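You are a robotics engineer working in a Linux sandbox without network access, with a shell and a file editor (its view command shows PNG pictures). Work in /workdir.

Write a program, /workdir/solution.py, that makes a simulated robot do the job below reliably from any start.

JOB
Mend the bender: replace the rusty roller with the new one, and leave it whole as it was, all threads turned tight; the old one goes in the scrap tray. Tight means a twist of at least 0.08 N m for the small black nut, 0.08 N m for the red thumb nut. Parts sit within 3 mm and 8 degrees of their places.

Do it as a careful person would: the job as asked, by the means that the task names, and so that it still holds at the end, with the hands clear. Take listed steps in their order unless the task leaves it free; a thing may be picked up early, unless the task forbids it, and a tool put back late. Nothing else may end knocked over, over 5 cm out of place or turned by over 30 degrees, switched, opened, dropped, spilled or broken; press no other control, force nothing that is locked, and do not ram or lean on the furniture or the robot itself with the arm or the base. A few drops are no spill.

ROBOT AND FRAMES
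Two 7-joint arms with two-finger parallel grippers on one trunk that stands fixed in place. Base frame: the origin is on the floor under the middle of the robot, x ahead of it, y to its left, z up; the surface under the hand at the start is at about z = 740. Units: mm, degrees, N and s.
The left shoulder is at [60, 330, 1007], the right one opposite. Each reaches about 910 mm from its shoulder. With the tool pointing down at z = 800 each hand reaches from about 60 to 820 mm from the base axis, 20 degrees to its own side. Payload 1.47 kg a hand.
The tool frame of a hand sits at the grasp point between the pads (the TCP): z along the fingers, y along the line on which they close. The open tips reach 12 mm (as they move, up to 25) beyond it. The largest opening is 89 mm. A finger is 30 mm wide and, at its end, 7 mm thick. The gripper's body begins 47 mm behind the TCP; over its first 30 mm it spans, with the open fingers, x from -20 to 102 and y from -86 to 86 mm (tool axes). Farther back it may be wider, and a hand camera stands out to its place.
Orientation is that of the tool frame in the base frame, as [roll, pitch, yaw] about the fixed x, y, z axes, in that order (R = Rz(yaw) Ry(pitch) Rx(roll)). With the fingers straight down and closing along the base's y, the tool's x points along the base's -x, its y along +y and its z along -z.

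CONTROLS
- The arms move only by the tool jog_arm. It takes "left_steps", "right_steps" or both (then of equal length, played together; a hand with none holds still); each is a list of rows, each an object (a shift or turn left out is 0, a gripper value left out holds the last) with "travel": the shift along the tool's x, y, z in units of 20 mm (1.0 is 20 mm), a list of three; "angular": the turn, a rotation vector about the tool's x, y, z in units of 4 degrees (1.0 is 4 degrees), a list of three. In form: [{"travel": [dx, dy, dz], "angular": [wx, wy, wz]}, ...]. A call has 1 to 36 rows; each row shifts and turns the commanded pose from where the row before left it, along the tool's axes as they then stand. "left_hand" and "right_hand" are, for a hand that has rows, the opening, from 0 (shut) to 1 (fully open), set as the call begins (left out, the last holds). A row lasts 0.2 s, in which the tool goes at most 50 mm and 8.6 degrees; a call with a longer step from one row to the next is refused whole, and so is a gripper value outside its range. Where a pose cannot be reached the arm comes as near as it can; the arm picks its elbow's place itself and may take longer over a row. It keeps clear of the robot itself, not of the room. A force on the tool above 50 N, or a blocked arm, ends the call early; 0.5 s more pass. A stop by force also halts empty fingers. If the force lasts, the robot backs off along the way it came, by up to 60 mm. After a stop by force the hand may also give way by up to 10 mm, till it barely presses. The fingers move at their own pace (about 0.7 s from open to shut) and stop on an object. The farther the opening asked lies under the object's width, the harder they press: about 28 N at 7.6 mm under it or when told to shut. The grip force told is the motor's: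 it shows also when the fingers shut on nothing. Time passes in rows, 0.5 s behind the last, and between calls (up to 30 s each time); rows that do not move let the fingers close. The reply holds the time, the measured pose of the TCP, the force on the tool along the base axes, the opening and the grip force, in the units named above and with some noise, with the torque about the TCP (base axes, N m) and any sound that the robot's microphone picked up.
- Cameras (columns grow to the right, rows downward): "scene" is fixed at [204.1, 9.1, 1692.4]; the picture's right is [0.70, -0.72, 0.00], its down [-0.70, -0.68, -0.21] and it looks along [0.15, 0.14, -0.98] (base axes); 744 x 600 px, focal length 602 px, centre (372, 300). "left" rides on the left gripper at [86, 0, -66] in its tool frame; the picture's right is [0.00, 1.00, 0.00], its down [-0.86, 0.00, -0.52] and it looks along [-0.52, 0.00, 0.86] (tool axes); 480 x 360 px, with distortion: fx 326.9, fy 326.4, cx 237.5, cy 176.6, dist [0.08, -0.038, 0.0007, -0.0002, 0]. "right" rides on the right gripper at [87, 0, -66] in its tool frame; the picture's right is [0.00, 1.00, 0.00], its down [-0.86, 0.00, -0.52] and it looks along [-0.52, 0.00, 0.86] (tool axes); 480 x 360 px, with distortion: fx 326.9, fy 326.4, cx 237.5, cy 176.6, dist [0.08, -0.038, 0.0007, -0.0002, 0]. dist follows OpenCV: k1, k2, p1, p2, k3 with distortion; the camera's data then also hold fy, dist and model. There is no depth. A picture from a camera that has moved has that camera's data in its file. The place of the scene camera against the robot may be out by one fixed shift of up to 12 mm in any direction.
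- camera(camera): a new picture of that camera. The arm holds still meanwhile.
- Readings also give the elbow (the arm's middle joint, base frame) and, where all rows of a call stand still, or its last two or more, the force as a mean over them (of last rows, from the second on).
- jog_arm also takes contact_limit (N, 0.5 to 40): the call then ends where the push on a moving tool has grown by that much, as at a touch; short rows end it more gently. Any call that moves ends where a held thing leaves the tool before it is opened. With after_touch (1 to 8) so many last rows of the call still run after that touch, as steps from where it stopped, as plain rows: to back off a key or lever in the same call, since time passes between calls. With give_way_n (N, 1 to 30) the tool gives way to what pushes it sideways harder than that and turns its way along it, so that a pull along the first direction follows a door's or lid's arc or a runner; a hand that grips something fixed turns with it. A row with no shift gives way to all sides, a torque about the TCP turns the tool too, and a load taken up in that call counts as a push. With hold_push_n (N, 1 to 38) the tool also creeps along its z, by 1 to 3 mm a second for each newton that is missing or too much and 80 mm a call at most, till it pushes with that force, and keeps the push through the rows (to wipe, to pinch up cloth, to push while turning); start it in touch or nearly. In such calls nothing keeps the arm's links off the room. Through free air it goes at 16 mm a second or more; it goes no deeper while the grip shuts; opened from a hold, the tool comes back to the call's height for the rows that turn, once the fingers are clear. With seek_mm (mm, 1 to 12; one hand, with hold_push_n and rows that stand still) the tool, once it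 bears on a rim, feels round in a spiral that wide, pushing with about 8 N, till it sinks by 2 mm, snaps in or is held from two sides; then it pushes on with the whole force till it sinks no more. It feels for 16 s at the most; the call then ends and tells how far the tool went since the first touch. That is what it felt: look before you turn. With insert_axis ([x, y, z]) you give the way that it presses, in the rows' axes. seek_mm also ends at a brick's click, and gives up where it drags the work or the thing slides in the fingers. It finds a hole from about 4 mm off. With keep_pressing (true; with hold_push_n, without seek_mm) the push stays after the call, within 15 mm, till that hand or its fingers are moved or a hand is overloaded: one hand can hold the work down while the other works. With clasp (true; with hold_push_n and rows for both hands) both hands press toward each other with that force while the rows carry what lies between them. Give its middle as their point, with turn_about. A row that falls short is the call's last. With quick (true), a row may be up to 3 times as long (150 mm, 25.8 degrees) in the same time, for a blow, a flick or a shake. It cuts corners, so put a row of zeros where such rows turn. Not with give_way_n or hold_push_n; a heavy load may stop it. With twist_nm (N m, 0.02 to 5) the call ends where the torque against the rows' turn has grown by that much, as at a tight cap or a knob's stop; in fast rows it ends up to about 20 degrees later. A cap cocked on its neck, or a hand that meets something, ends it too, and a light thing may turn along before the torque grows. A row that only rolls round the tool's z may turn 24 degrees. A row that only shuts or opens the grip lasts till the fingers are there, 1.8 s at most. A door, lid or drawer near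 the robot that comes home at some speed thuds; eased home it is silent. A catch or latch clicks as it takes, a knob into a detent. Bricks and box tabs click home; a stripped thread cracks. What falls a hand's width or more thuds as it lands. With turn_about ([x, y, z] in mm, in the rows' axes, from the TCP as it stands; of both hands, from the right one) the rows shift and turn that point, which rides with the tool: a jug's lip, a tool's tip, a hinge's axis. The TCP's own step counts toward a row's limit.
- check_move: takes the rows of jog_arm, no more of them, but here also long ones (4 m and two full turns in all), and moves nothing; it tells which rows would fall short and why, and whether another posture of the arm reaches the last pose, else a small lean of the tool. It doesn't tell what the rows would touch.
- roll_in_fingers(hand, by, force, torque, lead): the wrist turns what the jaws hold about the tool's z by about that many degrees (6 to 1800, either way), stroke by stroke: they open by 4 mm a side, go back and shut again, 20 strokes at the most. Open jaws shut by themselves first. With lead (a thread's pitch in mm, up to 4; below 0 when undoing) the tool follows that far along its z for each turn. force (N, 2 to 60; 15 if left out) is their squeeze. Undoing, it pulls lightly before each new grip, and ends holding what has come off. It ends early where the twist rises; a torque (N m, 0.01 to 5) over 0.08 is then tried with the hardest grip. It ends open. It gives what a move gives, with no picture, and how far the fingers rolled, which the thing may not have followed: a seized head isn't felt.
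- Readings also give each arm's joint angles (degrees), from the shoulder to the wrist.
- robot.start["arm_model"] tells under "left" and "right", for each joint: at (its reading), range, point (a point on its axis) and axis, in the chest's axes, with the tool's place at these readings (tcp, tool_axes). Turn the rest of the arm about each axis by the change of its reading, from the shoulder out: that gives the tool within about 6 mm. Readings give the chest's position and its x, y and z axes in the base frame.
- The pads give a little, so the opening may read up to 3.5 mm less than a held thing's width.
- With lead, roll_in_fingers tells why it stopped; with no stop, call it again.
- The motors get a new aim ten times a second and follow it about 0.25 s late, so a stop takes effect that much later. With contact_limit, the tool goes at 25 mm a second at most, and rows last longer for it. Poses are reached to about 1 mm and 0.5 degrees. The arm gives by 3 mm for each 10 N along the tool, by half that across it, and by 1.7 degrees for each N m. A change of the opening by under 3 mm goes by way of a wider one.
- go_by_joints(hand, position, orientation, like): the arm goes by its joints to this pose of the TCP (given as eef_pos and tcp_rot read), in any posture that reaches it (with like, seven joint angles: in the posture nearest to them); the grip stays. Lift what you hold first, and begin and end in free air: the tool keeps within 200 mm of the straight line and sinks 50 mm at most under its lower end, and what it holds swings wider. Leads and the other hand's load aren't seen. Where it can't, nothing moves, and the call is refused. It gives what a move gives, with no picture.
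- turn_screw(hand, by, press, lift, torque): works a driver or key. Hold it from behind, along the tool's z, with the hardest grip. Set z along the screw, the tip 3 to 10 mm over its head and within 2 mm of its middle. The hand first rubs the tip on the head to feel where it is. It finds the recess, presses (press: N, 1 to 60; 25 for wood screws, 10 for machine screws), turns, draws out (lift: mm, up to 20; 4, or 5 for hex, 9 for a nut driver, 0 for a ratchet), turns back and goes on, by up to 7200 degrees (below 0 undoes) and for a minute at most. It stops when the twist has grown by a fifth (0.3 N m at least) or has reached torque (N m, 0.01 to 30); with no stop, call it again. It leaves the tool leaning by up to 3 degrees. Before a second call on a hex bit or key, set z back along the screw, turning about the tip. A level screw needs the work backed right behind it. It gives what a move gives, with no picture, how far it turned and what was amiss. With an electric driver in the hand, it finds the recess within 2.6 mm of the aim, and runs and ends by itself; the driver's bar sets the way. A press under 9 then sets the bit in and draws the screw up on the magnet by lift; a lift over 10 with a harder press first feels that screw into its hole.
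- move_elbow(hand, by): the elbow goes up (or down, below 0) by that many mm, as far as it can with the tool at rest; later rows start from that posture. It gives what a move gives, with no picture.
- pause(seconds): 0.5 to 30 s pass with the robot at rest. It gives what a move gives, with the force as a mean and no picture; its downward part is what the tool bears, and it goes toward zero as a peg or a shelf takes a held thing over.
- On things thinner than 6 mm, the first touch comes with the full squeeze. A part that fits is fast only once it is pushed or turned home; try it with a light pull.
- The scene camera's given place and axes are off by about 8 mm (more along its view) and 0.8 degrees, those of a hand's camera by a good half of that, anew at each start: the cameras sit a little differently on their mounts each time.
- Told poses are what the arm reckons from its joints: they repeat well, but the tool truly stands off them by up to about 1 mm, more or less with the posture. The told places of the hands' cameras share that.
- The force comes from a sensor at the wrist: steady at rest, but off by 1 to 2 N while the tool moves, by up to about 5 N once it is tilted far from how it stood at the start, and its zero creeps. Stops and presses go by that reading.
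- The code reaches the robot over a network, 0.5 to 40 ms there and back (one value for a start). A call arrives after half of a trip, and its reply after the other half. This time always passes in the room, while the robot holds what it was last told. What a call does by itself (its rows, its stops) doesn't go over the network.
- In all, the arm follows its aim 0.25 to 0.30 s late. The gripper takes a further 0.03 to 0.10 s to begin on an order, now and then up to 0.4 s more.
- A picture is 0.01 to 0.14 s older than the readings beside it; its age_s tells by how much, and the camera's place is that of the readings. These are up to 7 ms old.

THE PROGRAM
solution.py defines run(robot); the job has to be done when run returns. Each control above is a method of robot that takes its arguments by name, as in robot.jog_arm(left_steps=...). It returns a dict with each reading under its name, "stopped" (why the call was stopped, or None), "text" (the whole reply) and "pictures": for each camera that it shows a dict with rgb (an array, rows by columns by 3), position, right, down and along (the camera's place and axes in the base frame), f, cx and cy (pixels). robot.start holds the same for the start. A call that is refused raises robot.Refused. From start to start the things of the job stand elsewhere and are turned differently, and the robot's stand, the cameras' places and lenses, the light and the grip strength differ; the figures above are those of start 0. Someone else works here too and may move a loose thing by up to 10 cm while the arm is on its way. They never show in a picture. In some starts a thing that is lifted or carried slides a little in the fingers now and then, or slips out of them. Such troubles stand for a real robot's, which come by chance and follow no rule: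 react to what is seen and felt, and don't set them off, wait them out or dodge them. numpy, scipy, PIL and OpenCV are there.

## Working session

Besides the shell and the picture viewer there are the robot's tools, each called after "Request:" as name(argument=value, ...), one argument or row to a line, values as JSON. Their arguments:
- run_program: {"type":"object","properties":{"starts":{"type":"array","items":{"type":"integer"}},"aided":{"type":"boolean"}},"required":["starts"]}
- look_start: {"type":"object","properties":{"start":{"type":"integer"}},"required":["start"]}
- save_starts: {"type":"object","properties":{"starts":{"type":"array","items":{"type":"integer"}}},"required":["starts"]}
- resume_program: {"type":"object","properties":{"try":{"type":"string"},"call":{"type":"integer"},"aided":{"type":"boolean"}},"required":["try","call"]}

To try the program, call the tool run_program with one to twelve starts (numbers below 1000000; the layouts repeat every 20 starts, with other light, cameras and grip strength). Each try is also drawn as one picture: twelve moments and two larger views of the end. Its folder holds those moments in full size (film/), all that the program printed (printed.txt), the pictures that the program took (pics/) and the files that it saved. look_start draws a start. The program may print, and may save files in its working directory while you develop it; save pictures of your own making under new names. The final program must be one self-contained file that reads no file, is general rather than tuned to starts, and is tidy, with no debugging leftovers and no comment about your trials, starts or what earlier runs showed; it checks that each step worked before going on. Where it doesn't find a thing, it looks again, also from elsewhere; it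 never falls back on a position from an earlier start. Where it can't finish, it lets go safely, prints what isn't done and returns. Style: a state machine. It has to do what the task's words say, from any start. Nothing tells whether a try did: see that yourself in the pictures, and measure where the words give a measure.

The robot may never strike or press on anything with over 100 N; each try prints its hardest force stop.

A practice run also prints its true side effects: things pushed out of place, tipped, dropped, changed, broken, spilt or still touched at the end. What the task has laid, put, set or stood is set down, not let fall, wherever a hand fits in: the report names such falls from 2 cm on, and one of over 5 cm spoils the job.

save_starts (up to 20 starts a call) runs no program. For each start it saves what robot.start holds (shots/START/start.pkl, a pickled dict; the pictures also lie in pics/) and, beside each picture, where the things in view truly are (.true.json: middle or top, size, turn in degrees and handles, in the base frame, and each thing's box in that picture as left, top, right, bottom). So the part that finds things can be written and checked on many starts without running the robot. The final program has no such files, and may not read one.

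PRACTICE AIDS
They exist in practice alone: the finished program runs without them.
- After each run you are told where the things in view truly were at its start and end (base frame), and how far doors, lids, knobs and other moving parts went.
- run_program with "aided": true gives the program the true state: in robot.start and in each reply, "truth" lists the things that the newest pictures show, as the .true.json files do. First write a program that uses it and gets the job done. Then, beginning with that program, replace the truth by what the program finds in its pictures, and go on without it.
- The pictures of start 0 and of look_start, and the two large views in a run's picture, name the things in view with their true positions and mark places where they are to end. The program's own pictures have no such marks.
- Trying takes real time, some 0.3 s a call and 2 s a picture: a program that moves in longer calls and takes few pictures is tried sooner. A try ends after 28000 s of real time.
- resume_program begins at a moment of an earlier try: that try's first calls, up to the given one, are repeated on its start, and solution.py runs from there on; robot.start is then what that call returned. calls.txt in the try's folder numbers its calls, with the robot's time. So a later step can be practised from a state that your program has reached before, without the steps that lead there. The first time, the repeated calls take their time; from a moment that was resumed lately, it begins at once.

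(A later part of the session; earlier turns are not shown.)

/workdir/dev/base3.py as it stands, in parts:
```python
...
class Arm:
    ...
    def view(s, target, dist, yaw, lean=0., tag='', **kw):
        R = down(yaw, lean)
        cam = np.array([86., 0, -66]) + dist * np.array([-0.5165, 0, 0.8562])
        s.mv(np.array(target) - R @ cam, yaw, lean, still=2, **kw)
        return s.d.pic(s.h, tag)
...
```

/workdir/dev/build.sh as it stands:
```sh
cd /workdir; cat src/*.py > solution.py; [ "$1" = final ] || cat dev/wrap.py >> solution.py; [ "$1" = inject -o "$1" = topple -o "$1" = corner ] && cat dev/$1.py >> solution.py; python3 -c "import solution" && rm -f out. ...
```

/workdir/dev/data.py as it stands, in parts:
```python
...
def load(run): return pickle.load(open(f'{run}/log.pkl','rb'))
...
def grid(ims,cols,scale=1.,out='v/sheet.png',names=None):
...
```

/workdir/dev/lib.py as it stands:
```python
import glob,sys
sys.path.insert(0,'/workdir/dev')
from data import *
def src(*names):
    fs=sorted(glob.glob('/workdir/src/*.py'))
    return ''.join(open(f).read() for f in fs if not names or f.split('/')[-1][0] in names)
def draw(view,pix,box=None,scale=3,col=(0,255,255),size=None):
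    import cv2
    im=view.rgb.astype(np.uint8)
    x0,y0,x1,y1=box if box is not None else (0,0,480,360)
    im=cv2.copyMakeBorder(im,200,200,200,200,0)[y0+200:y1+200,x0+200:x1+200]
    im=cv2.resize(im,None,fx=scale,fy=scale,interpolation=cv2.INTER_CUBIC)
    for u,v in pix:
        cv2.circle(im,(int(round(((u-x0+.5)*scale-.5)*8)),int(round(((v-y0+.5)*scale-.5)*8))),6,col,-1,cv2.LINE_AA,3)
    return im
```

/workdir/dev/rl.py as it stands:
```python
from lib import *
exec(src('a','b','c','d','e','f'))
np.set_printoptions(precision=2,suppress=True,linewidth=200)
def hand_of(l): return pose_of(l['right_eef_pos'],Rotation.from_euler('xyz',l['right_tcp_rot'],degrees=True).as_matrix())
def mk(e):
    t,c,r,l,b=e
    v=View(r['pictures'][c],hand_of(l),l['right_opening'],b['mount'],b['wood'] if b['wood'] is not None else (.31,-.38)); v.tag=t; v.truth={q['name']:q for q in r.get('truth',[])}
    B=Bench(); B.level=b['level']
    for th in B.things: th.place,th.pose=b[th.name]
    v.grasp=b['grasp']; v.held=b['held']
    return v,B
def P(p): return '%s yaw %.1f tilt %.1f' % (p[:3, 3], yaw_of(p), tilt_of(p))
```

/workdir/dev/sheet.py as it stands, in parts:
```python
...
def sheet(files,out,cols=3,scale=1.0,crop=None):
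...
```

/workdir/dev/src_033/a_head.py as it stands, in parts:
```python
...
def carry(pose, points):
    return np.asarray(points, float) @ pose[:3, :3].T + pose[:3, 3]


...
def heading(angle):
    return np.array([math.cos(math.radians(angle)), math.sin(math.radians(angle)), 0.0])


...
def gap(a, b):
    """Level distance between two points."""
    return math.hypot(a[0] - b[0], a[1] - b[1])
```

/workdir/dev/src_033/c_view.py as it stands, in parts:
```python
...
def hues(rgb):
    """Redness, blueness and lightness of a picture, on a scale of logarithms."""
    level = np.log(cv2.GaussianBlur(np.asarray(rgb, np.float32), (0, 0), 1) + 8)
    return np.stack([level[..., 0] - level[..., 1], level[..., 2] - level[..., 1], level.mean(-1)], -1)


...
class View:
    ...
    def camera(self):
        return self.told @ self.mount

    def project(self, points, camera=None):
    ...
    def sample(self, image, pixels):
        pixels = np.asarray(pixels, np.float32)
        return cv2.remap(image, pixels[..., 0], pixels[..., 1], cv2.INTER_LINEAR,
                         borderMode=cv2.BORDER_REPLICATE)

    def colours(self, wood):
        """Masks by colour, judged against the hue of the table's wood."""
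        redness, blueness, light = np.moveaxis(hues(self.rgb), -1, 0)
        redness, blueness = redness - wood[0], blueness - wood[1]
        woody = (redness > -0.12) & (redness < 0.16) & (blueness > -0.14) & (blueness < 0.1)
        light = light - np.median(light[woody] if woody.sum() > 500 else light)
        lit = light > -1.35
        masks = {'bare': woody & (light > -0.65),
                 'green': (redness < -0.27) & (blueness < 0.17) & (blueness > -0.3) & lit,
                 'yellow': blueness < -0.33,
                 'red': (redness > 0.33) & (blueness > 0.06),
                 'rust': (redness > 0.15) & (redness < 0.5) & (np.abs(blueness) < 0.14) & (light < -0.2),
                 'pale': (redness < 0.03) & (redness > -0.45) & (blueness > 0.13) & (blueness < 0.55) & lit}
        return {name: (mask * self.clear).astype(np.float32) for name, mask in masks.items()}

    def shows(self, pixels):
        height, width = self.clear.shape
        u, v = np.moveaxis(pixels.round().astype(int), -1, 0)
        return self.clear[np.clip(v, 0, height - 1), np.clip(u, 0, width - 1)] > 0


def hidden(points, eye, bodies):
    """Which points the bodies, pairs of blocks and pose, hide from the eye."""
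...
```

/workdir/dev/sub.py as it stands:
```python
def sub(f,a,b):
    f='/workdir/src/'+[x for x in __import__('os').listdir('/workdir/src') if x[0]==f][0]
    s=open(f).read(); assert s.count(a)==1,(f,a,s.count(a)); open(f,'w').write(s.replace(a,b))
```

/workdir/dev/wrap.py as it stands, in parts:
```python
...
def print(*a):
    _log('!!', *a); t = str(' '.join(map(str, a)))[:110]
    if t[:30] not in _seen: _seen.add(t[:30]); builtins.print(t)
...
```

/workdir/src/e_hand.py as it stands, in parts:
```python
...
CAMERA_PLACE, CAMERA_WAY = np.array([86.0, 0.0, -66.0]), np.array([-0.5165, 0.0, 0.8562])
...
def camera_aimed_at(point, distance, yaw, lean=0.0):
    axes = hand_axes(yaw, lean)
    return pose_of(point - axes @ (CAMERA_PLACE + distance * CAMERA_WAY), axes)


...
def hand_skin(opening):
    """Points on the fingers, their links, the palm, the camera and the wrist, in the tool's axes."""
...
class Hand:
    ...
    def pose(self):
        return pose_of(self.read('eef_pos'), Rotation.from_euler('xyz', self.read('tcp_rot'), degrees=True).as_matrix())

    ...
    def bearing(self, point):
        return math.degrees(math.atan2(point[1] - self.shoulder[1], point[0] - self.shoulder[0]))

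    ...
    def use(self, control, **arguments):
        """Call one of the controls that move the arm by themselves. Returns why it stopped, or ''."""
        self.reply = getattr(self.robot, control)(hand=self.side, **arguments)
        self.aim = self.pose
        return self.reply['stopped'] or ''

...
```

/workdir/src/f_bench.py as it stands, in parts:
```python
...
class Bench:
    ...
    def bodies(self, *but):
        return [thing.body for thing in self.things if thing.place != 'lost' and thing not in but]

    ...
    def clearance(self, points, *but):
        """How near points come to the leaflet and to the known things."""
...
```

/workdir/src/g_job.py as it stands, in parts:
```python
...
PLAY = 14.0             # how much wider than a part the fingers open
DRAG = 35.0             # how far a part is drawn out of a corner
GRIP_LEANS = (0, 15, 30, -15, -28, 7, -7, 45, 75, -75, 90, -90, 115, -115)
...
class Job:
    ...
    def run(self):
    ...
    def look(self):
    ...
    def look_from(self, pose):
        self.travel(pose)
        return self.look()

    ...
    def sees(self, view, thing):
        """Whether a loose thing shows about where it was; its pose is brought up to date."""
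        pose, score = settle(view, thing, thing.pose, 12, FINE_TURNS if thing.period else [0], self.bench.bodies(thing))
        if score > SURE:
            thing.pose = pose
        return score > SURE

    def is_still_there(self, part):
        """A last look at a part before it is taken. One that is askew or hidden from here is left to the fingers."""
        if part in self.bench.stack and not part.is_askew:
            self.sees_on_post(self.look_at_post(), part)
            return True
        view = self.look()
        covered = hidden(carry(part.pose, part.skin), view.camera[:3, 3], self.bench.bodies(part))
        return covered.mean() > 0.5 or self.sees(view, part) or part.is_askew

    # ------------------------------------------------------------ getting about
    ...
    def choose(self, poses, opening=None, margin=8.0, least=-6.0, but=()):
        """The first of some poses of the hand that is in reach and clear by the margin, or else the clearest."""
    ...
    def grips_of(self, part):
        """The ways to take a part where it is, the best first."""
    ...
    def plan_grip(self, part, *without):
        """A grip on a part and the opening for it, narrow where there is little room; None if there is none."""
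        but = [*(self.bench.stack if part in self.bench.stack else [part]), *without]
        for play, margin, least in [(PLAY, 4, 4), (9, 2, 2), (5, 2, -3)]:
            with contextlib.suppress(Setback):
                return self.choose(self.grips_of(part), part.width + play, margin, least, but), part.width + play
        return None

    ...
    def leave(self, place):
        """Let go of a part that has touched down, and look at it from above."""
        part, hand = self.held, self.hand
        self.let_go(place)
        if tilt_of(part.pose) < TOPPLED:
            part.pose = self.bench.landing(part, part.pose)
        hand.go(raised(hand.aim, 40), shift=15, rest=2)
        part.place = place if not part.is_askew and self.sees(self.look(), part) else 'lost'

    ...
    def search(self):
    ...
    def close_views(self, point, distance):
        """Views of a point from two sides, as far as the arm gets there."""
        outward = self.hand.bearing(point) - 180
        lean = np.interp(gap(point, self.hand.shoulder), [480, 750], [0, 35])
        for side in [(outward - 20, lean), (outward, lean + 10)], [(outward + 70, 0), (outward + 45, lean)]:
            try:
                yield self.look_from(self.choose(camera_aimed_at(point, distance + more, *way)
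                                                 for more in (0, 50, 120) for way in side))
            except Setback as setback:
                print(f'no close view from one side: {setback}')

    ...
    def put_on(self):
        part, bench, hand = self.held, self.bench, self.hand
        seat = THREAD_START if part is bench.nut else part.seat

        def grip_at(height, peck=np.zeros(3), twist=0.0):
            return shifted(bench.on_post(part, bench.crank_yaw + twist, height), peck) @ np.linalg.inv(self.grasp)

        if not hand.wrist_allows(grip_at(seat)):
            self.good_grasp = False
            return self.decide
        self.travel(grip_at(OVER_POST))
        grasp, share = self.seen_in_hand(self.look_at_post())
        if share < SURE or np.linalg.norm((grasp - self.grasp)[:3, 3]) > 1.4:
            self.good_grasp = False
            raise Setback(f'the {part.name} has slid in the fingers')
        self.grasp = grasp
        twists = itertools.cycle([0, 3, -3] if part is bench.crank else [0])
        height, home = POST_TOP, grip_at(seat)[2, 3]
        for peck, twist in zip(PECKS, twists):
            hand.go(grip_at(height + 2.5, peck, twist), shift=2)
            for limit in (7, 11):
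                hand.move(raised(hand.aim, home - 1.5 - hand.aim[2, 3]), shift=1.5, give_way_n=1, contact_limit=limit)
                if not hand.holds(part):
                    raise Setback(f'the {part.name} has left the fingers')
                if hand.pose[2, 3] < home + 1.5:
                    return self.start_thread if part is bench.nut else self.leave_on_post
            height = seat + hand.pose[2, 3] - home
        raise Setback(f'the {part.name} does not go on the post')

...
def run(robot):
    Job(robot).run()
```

View /workdir/v/a.png

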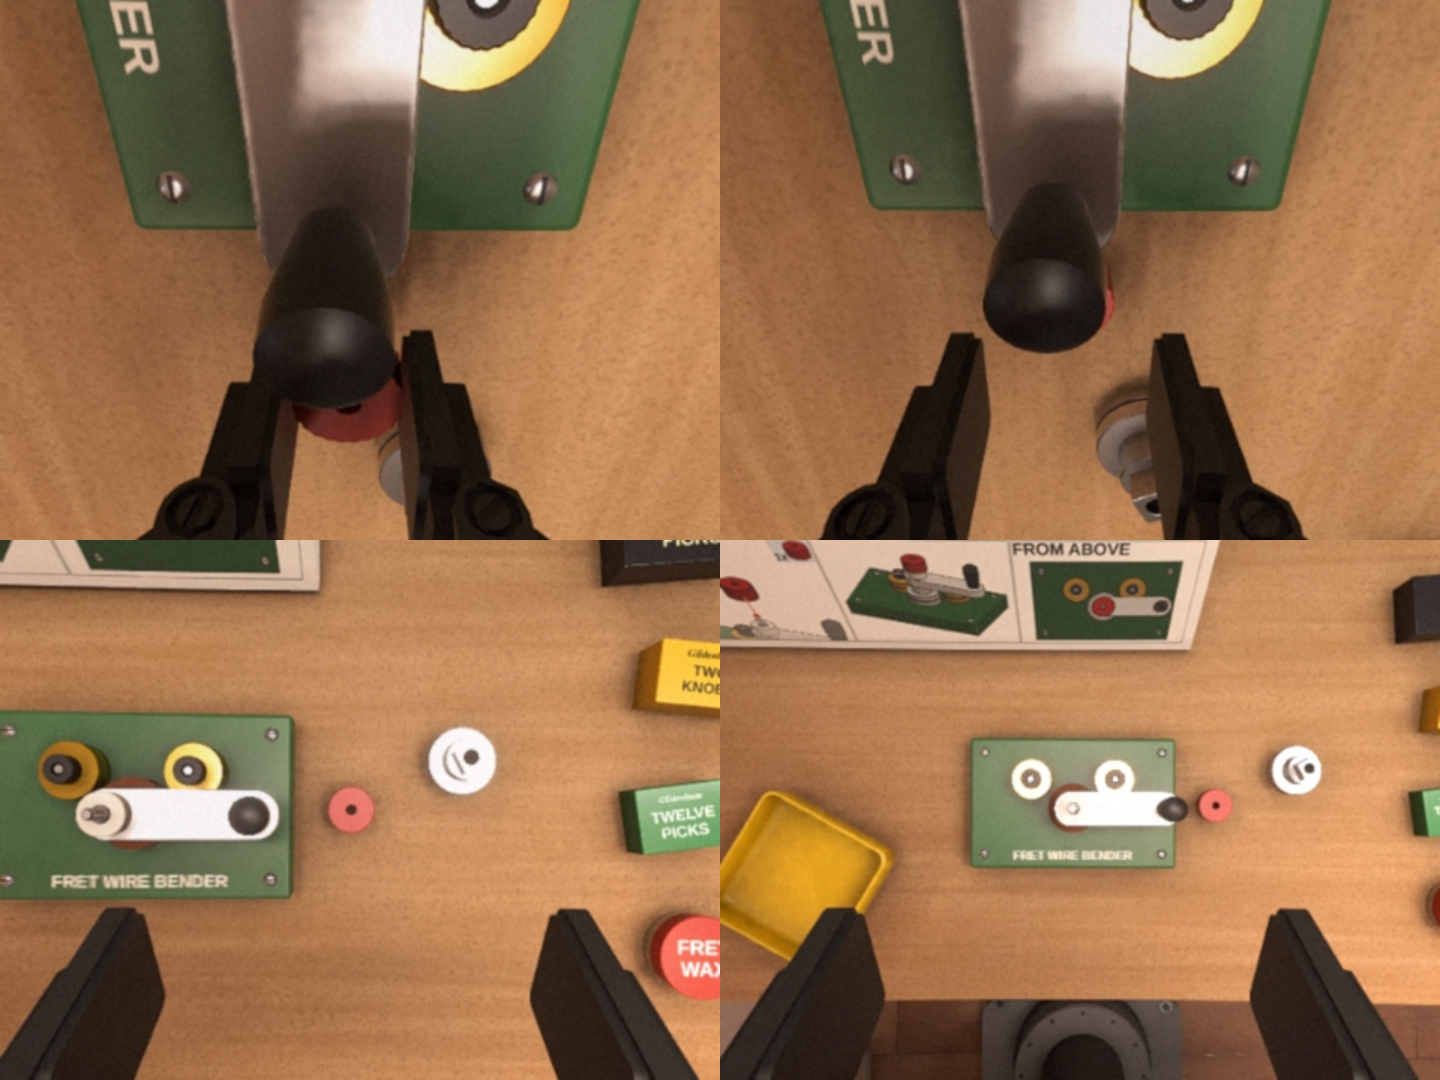

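View /workdir/v/b.png

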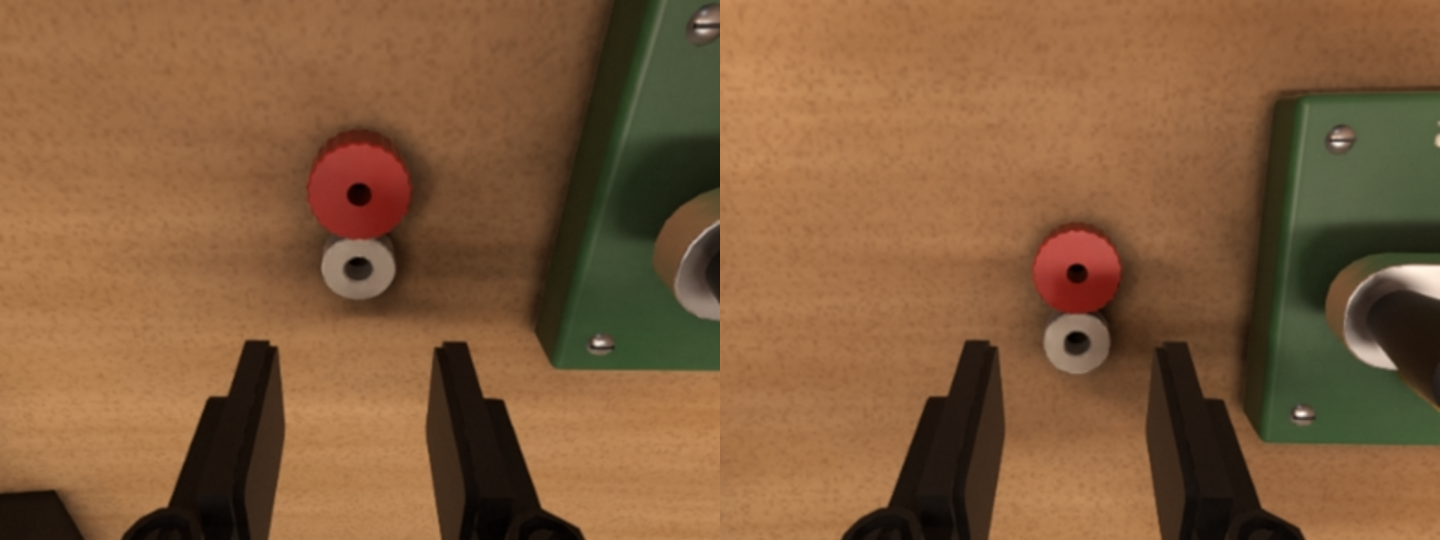

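```bash
cd /workdir; cat > dev/t31.py <<'E'
from rl import *
import os,pickle
from multiprocessing import Pool
def one(run):
    R=[]
    if not os.path.exists(run+'/log.pkl'): return R
    L=load(run)
    for i,e in enumerate(L):
        if not isinstance(e[4],dict) or e[4]['wood'] is None or np.allclose(e[4]['mount'],np.eye(4)): continue
        tr={q['name']:q for q in e[2].get('truth',[])}
        v=None
        for name,dz,r in (('red thumb nut',6.4,8),('rusty roller',-4.2,15.5)):
            t=tr.get(name)
            if not t or t['tilt']>6 or e[4]['held']==name: continue
            if v is None: v,B=mk(e); H=hues(v.rgb)
            c=np.array(t['centre'])+[0,0,dz]
            pts=np.array([c+r*heading(a) for a in range(0,360,20)])
            px=v.project(pts); th=[x for x in B.things if x.name==name][0]
            keep=v.shows(px)&~hidden(pts,v.camera[:3,3],B.bodies(*([th] if th.colour=='red' else [])))
            if keep.sum()<(14 if th.colour=='red' else 8): continue
            h=np.median(v.sample(H,px[keep][None])[0],0); w=e[4]['wood']
            R.append((name,run[5:],i,h[0]-w[0],h[1]-w[1],h[2],w[0],w[1],float(v.sample(v.masks[th.colour],px[keep][None]).mean())))
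    return R
if __name__=='__main__':
    with Pool(2) as p: R=sum(p.map(one,sorted(glob.glob('runs/023*')+glob.glob('runs/024*')+glob.glob('runs/03[34]*'))),[])
    pickle.dump(R,open('/tmp/red.pkl','wb'))
    import matplotlib; matplotlib.use('Agg'); import matplotlib.pyplot as plt
    for n,c in (('red thumb nut','r'),('rusty roller','brown')):
        X=np.array([r[3:] for r in R if r[0]==n]); print(n,len(X)); print(np.percentile(X,[0,0.5,2,50,98,100],axis=0).round(2))
        plt.plot(X[:,0],X[:,1],'.',color=c,ms=2)
    plt.grid(); plt.savefig('v/sheet.png')
    for r in R:
        if r[0][0:3]=='red' and r[-1]<0.6: print(r[1],r[2],np.round(r[3:],2))
E
OMP_NUM_THREADS=1 python3 dev/t31.py 2>&1 | tail -60
```

```text
Traceback (most recent call last):
  File "/workdir/dev/t31.py", line 27, in <module>
    import matplotlib; matplotlib.use('Agg'); import matplotlib.pyplot as plt
    ^^^^^^^^^^^^^^^^^
ModuleNotFoundError: No module named 'matplotlib'
```

```bash
cd /workdir; cat > dev/t32.py <<'E'
import pickle,numpy as np,cv2
np.set_printoptions(precision=2,suppress=True,linewidth=200)
R=pickle.load(open('/tmp/red.pkl','rb'))
im=np.full((700,1000,3),255,np.uint8)
f=lambda x,y:(int(100+x*500),int(450-y*700))
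for x in np.arange(0,1.8,.1): cv2.line(im,f(x,-.3),f(x,.6),(220,220,220)); cv2.putText(im,'%.1f'%x,f(x,-.32),0,.4,(0,0,0))
for y in np.arange(-.3,.61,.1): cv2.line(im,f(0,y),f(1.7,y),(220,220,220)); cv2.putText(im,'%.1f'%y,f(-.1,y),0,.4,(0,0,0))
for n,c in (('red thumb nut',(0,0,255)),('rusty roller',(120,60,0))):
    X=np.array([r[3:] for r in R if r[0]==n]); print(n,len(X)); print(np.percentile(X,[0,0.5,2,50,98,100],axis=0).round(2))
    for x in X: cv2.circle(im,f(x[0],x[1]),1,c,-1)
cv2.imwrite('v/sheet.png',im)
for r in R:
    if r[0][0:3]=='red' and r[-1]<0.6: print(r[1],r[2],np.round(r[3:],2))
E
python3 dev/t32.py | head -60
```

```text
red thumb nut 1000
[[-0.27  0.08  3.64  0.24 -0.43  0.  ]
 [-0.18  0.13  3.73  0.24 -0.43  0.  ]
 [ 0.29  0.14  3.8   0.28 -0.43  0.37]
 [ 0.76  0.22  4.43  0.34 -0.39  1.  ]
 [ 0.91  0.28  4.94  0.36 -0.31  1.  ]
 [ 1.06  0.3   5.47  0.36 -0.31  1.  ]]
rusty roller 495
[[-0.04 -0.13  3.27  0.24 -0.43  0.  ]
 [ 0.2  -0.12  3.31  0.24 -0.43  0.63]
 [ 0.24 -0.1   3.36  0.28 -0.43  0.71]
 [ 0.29 -0.05  3.78  0.34 -0.39  0.91]
 [ 0.34  0.    4.15  0.36 -0.33  1.  ]
 [ 0.37  0.23  4.72  0.36 -0.31  1.  ]]
023_start42 19 [ 0.02  0.22  4.19  0.36 -0.39  0.44]
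023_start45 19 [ 0.13  0.21  4.08  0.34 -0.41  0.44]
023_start48 38 [ 0.33  0.29  4.87  0.32 -0.39  0.37]
023_start50 13 [ 0.34  0.25  4.75  0.34 -0.41  0.56]
023_start50 31 [ 0.24  0.24  4.61  0.34 -0.41  0.46]
023_start50 35 [-0.21  0.28  5.38  0.34 -0.41  0.  ]
024_start56 19 [-0.05  0.22  4.17  0.32 -0.39  0.3 ]
033_start62 19 [-0.17  0.26  4.13  0.32 -0.39  0.  ]
033_start68 19 [ 0.    0.24  4.27  0.32 -0.39  0.39]
033_start69 19 [-0.06  0.22  4.27  0.36 -0.41  0.36]
033_start75 35 [-0.19  0.27  5.26  0.32 -0.37  0.  ]
033_start77 13 [ 0.33  0.25  4.76  0.36 -0.43  0.44]
033_start77 34 [-0.18  0.25  4.94  0.36 -0.43  0.2 ]
033_start77 46 [-0.27  0.29  5.47  0.36 -0.43  0.  ]
033_start82 19 [-0.09  0.24  4.38  0.28 -0.37  0.35]
034_start85 19 [-0.05  0.22  4.36  0.36 -0.37  0.39]
034_start90 13 [ 0.32  0.24  4.68  0.32 -0.37  0.39]
034_start95 55 [-0.15  0.28  5.13  0.32 -0.41  0.  ]
034_start95 62 [ 0.27  0.3   4.89  0.32 -0.41  0.  ]
034_start95 63 [ 0.21  0.3   4.95  0.32 -0.41  0.  ]
034_start97 17 [ 0.29  0.29  5.03  0.34 -0.39  0.  ]
034_start97 20 [ 0.31  0.28  5.07  0.34 -0.39  0.02]
034_start97 27 [ 0.3   0.29  4.95  0.34 -0.39  0.  ]
034_start97 33 [ 0.29  0.29  5.    0.34 -0.39  0.  ]
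034_start97 36 [ 0.31  0.28  5.04  0.34 -0.39  0.  ]
034_start97 59 [-0.19  0.19  3.99  0.34 -0.39  0.  ]
034_start97 63 [-0.1   0.26  4.5   0.34 -0.39  0.32]
034_start97 65 [ 0.65  0.23  4.64  0.34 -0.39  0.59]
034_start97 68 [ 0.34  0.27  4.92  0.34 -0.39  0.55]
034_start97 73 [-0.19  0.28  5.32  0.34 -0.39  0.  ]
034_start97 75 [ 0.28  0.29  5.03  0.34 -0.39  0.  ]
034_start97 80 [ 0.33  0.27  4.98  0.34 -0.39  0.6 ]
```

View /workdir/v/sheet.png

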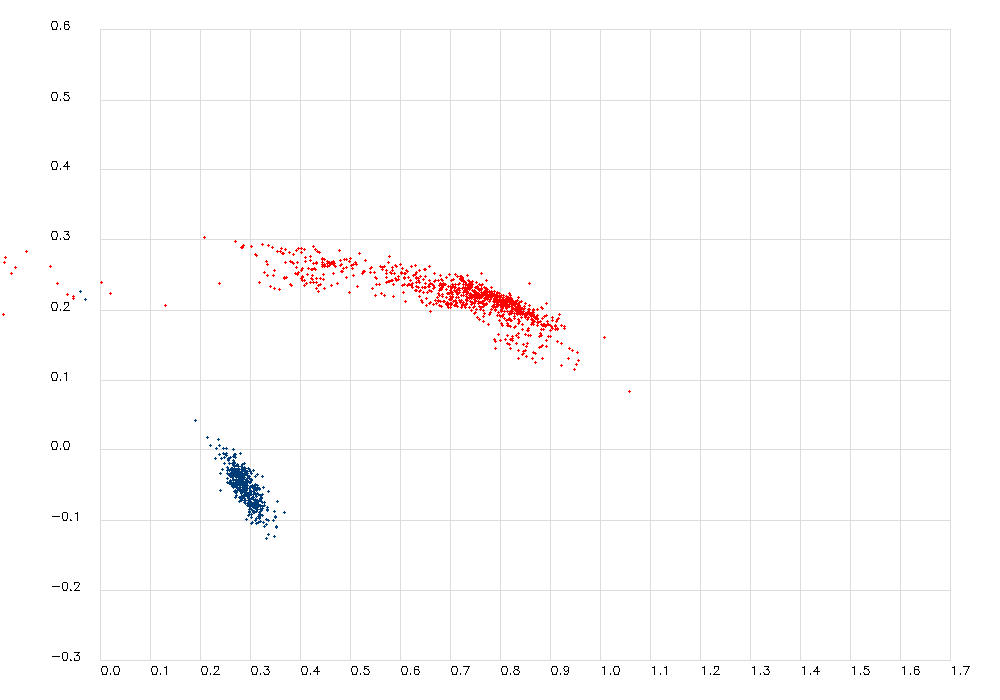

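```bash
cd /workdir; python3 - <<'E'
import sys; sys.path.insert(0,'/workdir/dev')
from sub import sub
sub('c',"'red': (redness > 0.33) & (blueness > 0.06),","'red': (redness > 0.12) & (blueness > 0.06) & (redness + 2 * blueness > 0.5),")
sub('g','''        view = self.look()
        covered = hidden(carry(part.pose, part.skin), view.camera[:3, 3], self.bench.bodies(part))
        return covered.mean() > 0.5 or self.sees(view, part) or part.is_askew
''','''        return self.sees_unless_hidden(self.look(), part) or part.is_askew
''')
sub('g','''    def is_still_there(self, part):
''','''    def sees_unless_hidden(self, view, part):
        covered = hidden(carry(part.pose, part.skin), view.camera[:3, 3], self.bench.bodies(part))
        return covered.mean() > 0.5 or self.sees(view, part)

    def is_still_there(self, part):
''')
sub('g',"part.place = place if not part.is_askew and self.sees(self.look(), part) else 'lost'","part.place = place if not part.is_askew and self.sees_unless_hidden(self.look(), part) else 'lost'")
sub('g','''        """Views of a point from two sides, as far as the arm gets there."""
        outward = self.hand.bearing(point) - 180
        lean = np.interp(gap(point, self.hand.shoulder), [480, 750], [0, 35])
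        for side in [(outward - 20, lean), (outward, lean + 10)], [(outward + 70, 0), (outward + 45, lean)]:
            try:
                yield self.look_from(self.choose(camera_aimed_at(point, distance + more, *way)
                                                 for more in (0, 50, 120) for way in side))
''','''        """Views of a point from two sides, as far as the arm gets there, past the known things where it can."""
        outward = self.hand.bearing(point) - 180
        lean = np.interp(gap(point, self.hand.shoulder), [480, 750], [0, 35])
        around = point + np.array([10 * heading(angle) + [0, 0, 5] for angle in range(0, 360, 60)])

        def is_blocked(pose):
            return hidden(around, carry(pose, CAMERA_PLACE), self.bench.bodies(self.part)).mean() > 0.3

        for side in [(-20, lean), (0, lean + 10), (-50, lean)], [(70, 0), (45, lean), (110, 0), (45, lean + 20)]:
            poses = [camera_aimed_at(point, distance + more, outward + aside, tip)
                     for more in (0, 50, 120) for aside, tip in side]
            try:
                yield self.look_from(self.choose(sorted(poses, key=is_blocked)))
''')
sub('g','''        but = [*(self.bench.stack if part in self.bench.stack else [part]), *without]
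        for play, margin, least in [(PLAY, 4, 4), (9, 2, 2), (5, 2, -3)]:
            with contextlib.suppress(Setback):
                return self.choose(self.grips_of(part), part.width + play, margin, least, but), part.width + play
''','''        bench, shut = self.bench, hand_skin(part.width)
        but = [*(bench.stack if part in bench.stack else [part]), *without]
        for play, margin, least in [(PLAY, 4, 4), (9, 2, 2), (5, 2, -3)]:
            grips = (grip for grip in self.grips_of(part) if bench.clearance(carry(grip, shut), *but) > least - 1)
            with contextlib.suppress(Setback):
                return self.choose(grips, part.width + play, margin, least, but), part.width + play
''')
sub('g','''                if hand.pose[2, 3] < home + 1.5:
''','''                if hand.pose[2, 3] < home + slack:
''')
sub('g','''            for limit in (7, 11):
''','''            for limit, slack in (7, 1.5), (11, 2.5 if part is bench.nut else SLIDE):
''')
sub('g','''DRAG = 35.0 ''','''SLIDE = 6.0             # how far a part may have slid down in the fingers; what it can catch on is higher
DRAG = 35.0 ''')
E
grep -n "close_views" src/*.py; grep -n "confirm(" src/*.py
```

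```text
src/g_job.py:468:    def close_views(self, point, distance):
src/g_job.py:488:        views = list(self.close_views(carry(near, thing.middle), 260 if thing is bench.tray else 190))
src/g_job.py:448:        return self.confirm(part, bench.on_post(part, yaw_of(part.pose), PLATE_TOP)) if part is bench.crank else None
src/g_job.py:457:                    pose = self.confirm(thing, pose)
src/g_job.py:485:    def confirm(self, thing, near):
src/g_job.py:766:        if self.confirm(bench.rusty, bench.landing(bench.rusty, bench.rusty.pose)) is None:
```

```bash
cd /workdir; python3 - <<'E'
import sys; sys.path.insert(0,'/workdir/dev')
from sub import sub
sub('g','def close_views(self, point, distance):','def close_views(self, point, distance, others):')
sub('g','carry(pose, CAMERA_PLACE), self.bench.bodies(self.part)).mean() > 0.3','carry(pose, CAMERA_PLACE), others).mean() > 0.3')
sub('g','260 if thing is bench.tray else 190))','260 if thing is bench.tray else 190, others))')
sub('g','past the known things where it can."""','past the other things where it can."""')
E
python3 - <<'E'
import glob,re
for f in sorted(glob.glob('/workdir/runs/0[23]*/out.txt')):
    cur=None
    for l in open(f,errors='replace'):
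        if l.startswith('STATE'):
            if cur and len(cur[1])>1: print(f.split('/')[3],cur[0],' '.join('%s'%z for z in cur[1][:9]),len(cur[1]),'->',l.split()[1])
            cur=(' '.join(l.split()[2:4]),[]) if l.startswith('STATE put_on') else None
        elif cur and 'give_way_n' in l and not re.search(r'jog_ 36 .*}\s*$',l):
            m=re.search(r'\[\s*(\S+)\s+(\S+)\s+(\S+)',l); cur[1].append(m.group(3))
E
```

```text
020_start6 new roller 856.4 812.3 2 -> leave_on_post
022_start12 white spacer 832.9 823.9 2 -> leave_on_post
022_start13 white spacer 833.1 832. 832.6 832.1 832.6 832.2 832.7 832.3 831.9 10 -> leave_on_post
022_start15 new roller 858.7 813.8 2 -> leave_on_post
023_start40 crank cpu 820.3 812. 2 -> leave_on_post
023_start47 new roller 857.6 813. 2 -> leave_on_post
023_start48 white spacer 832.5 823.7 2 -> leave_on_post
023_start48 red thumb 842.8 840.9 843. 842.7 843.5 843.2 842.6 838.1 8 -> start_thread
024_start53 new roller 857.5 811.9 2 -> leave_on_post
024_start53 white spacer 831.7 823. 2 -> leave_on_post
024_start55 white spacer 832.1 823.4 2 -> leave_on_post
024_start59 white spacer 833. 823.7 2 -> leave_on_post
024_start61 new roller 856.9 812.6 2 -> leave_on_post
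024_start61 white spacer 832.5 823.8 2 -> leave_on_post
024_start68 red thumb 843. 839.3 2 -> start_thread
025_start16 crank cpu 821.6 813.3 2 -> leave_on_post
026_start18 white spacer 832.5 825.5 823. 3 -> leave_on_post
026_start5 crank cpu 823. 822.5 823.3 823.3 823.2 823.2 823.4 823.4 823.4 11 -> leave_on_post
026_start5 white spacer 833. 833. 833.9 833.5 833.8 833.8 833.3 832.6 832.6 11 -> leave_on_post
029_start23 new roller 857.2 813.1 2 -> leave_on_post
029_start30 crank cpu 820.3 811.6 2 -> leave_on_post
029_start30 white spacer 833. 832.5 833.7 833.5 833.5 833.3 832.5 832.7 823.6 9 -> leave_on_post
030_start35 new roller 856.7 812.6 2 -> leave_on_post
030_start35 crank cpu 820.7 812.6 2 -> leave_on_post
031_start21 white spacer 832.1 823. 2 -> leave_on_post
031_start22 white spacer 832.8 832.2 833.2 833. 833.5 832.6 832.8 832.1 824.8 9 -> leave_on_post
031_start27 crank cpu 822.4 822.3 822.5 822.5 821.8 821.4 821.4 812.3 8 -> leave_on_post
031_start34 red thumb 844. 839.8 2 -> start_thread
032_start48 new roller 857.8 812.5 2 -> leave_on_post
032_start48 red thumb 843.6 839.7 2 -> start_thread
033_start61 white spacer 831.4 822.4 2 -> leave_on_post
033_start62 white spacer 833. 832.5 833.8 833.6 834.1 833.6 833.5 833. 824.2 9 -> leave_on_post
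033_start68 white spacer 832.4 823.1 2 -> leave_on_post
033_start69 white spacer 834.4 825.3 2 -> leave_on_post
033_start69 red thumb 844.5 840.5 2 -> start_thread
033_start74 white spacer 831.8 822.9 2 -> leave_on_post
033_start77 white spacer 833.1 824.4 2 -> leave_on_post
033_start80 new roller 858.2 812.4 2 -> leave_on_post
033_start80 white spacer 832.3 823.8 2 -> leave_on_post
033_start82 crank cpu 821.3 812.8 2 -> leave_on_post
034_start83 white spacer 831.2 823.6 2 -> leave_on_post
034_start84 new roller 815.2 815.1 815.1 815.1 815.1 815.1 815.1 815.1 815.1 30 -> recover
034_start85 white spacer 833.5 826.4 824. 3 -> leave_on_post
034_start87 crank cpu 821.2 812.7 2 -> leave_on_post
034_start90 new roller 818. 817.8 817.8 817.7 816.8 816.7 816.7 816.7 816.7 30 -> recover
034_start90 new roller 815.3 815.3 815.3 815.3 815.3 815.3 815.3 815.3 815.3 30 -> recover
034_start91 crank cpu 821.5 813.1 2 -> leave_on_post
034_start95 white spacer 832.9 825.1 2 -> leave_on_post
034_start95 red thumb 842.9 839. 2 -> start_thread
034_start97 new roller 856.4 812.5 2 -> leave_on_post
034_start97 white spacer 832.3 831.9 832.7 824. 4 -> leave_on_post
```

```bash
cd /workdir; python3 - <<'E'
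import sys; sys.path.insert(0,'/workdir/dev')
from sub import sub
sub('g','(11, 2.5 if part is bench.nut else SLIDE)','(11, 1.5 if part is bench.nut else SLIDE)')
sub('g','SLIDE = 6.0 ','SLIDE = 5.5 ')
E
awk 'length>120' src/*.py; sh dev/build.sh
```

```text
1896 solution.py
```

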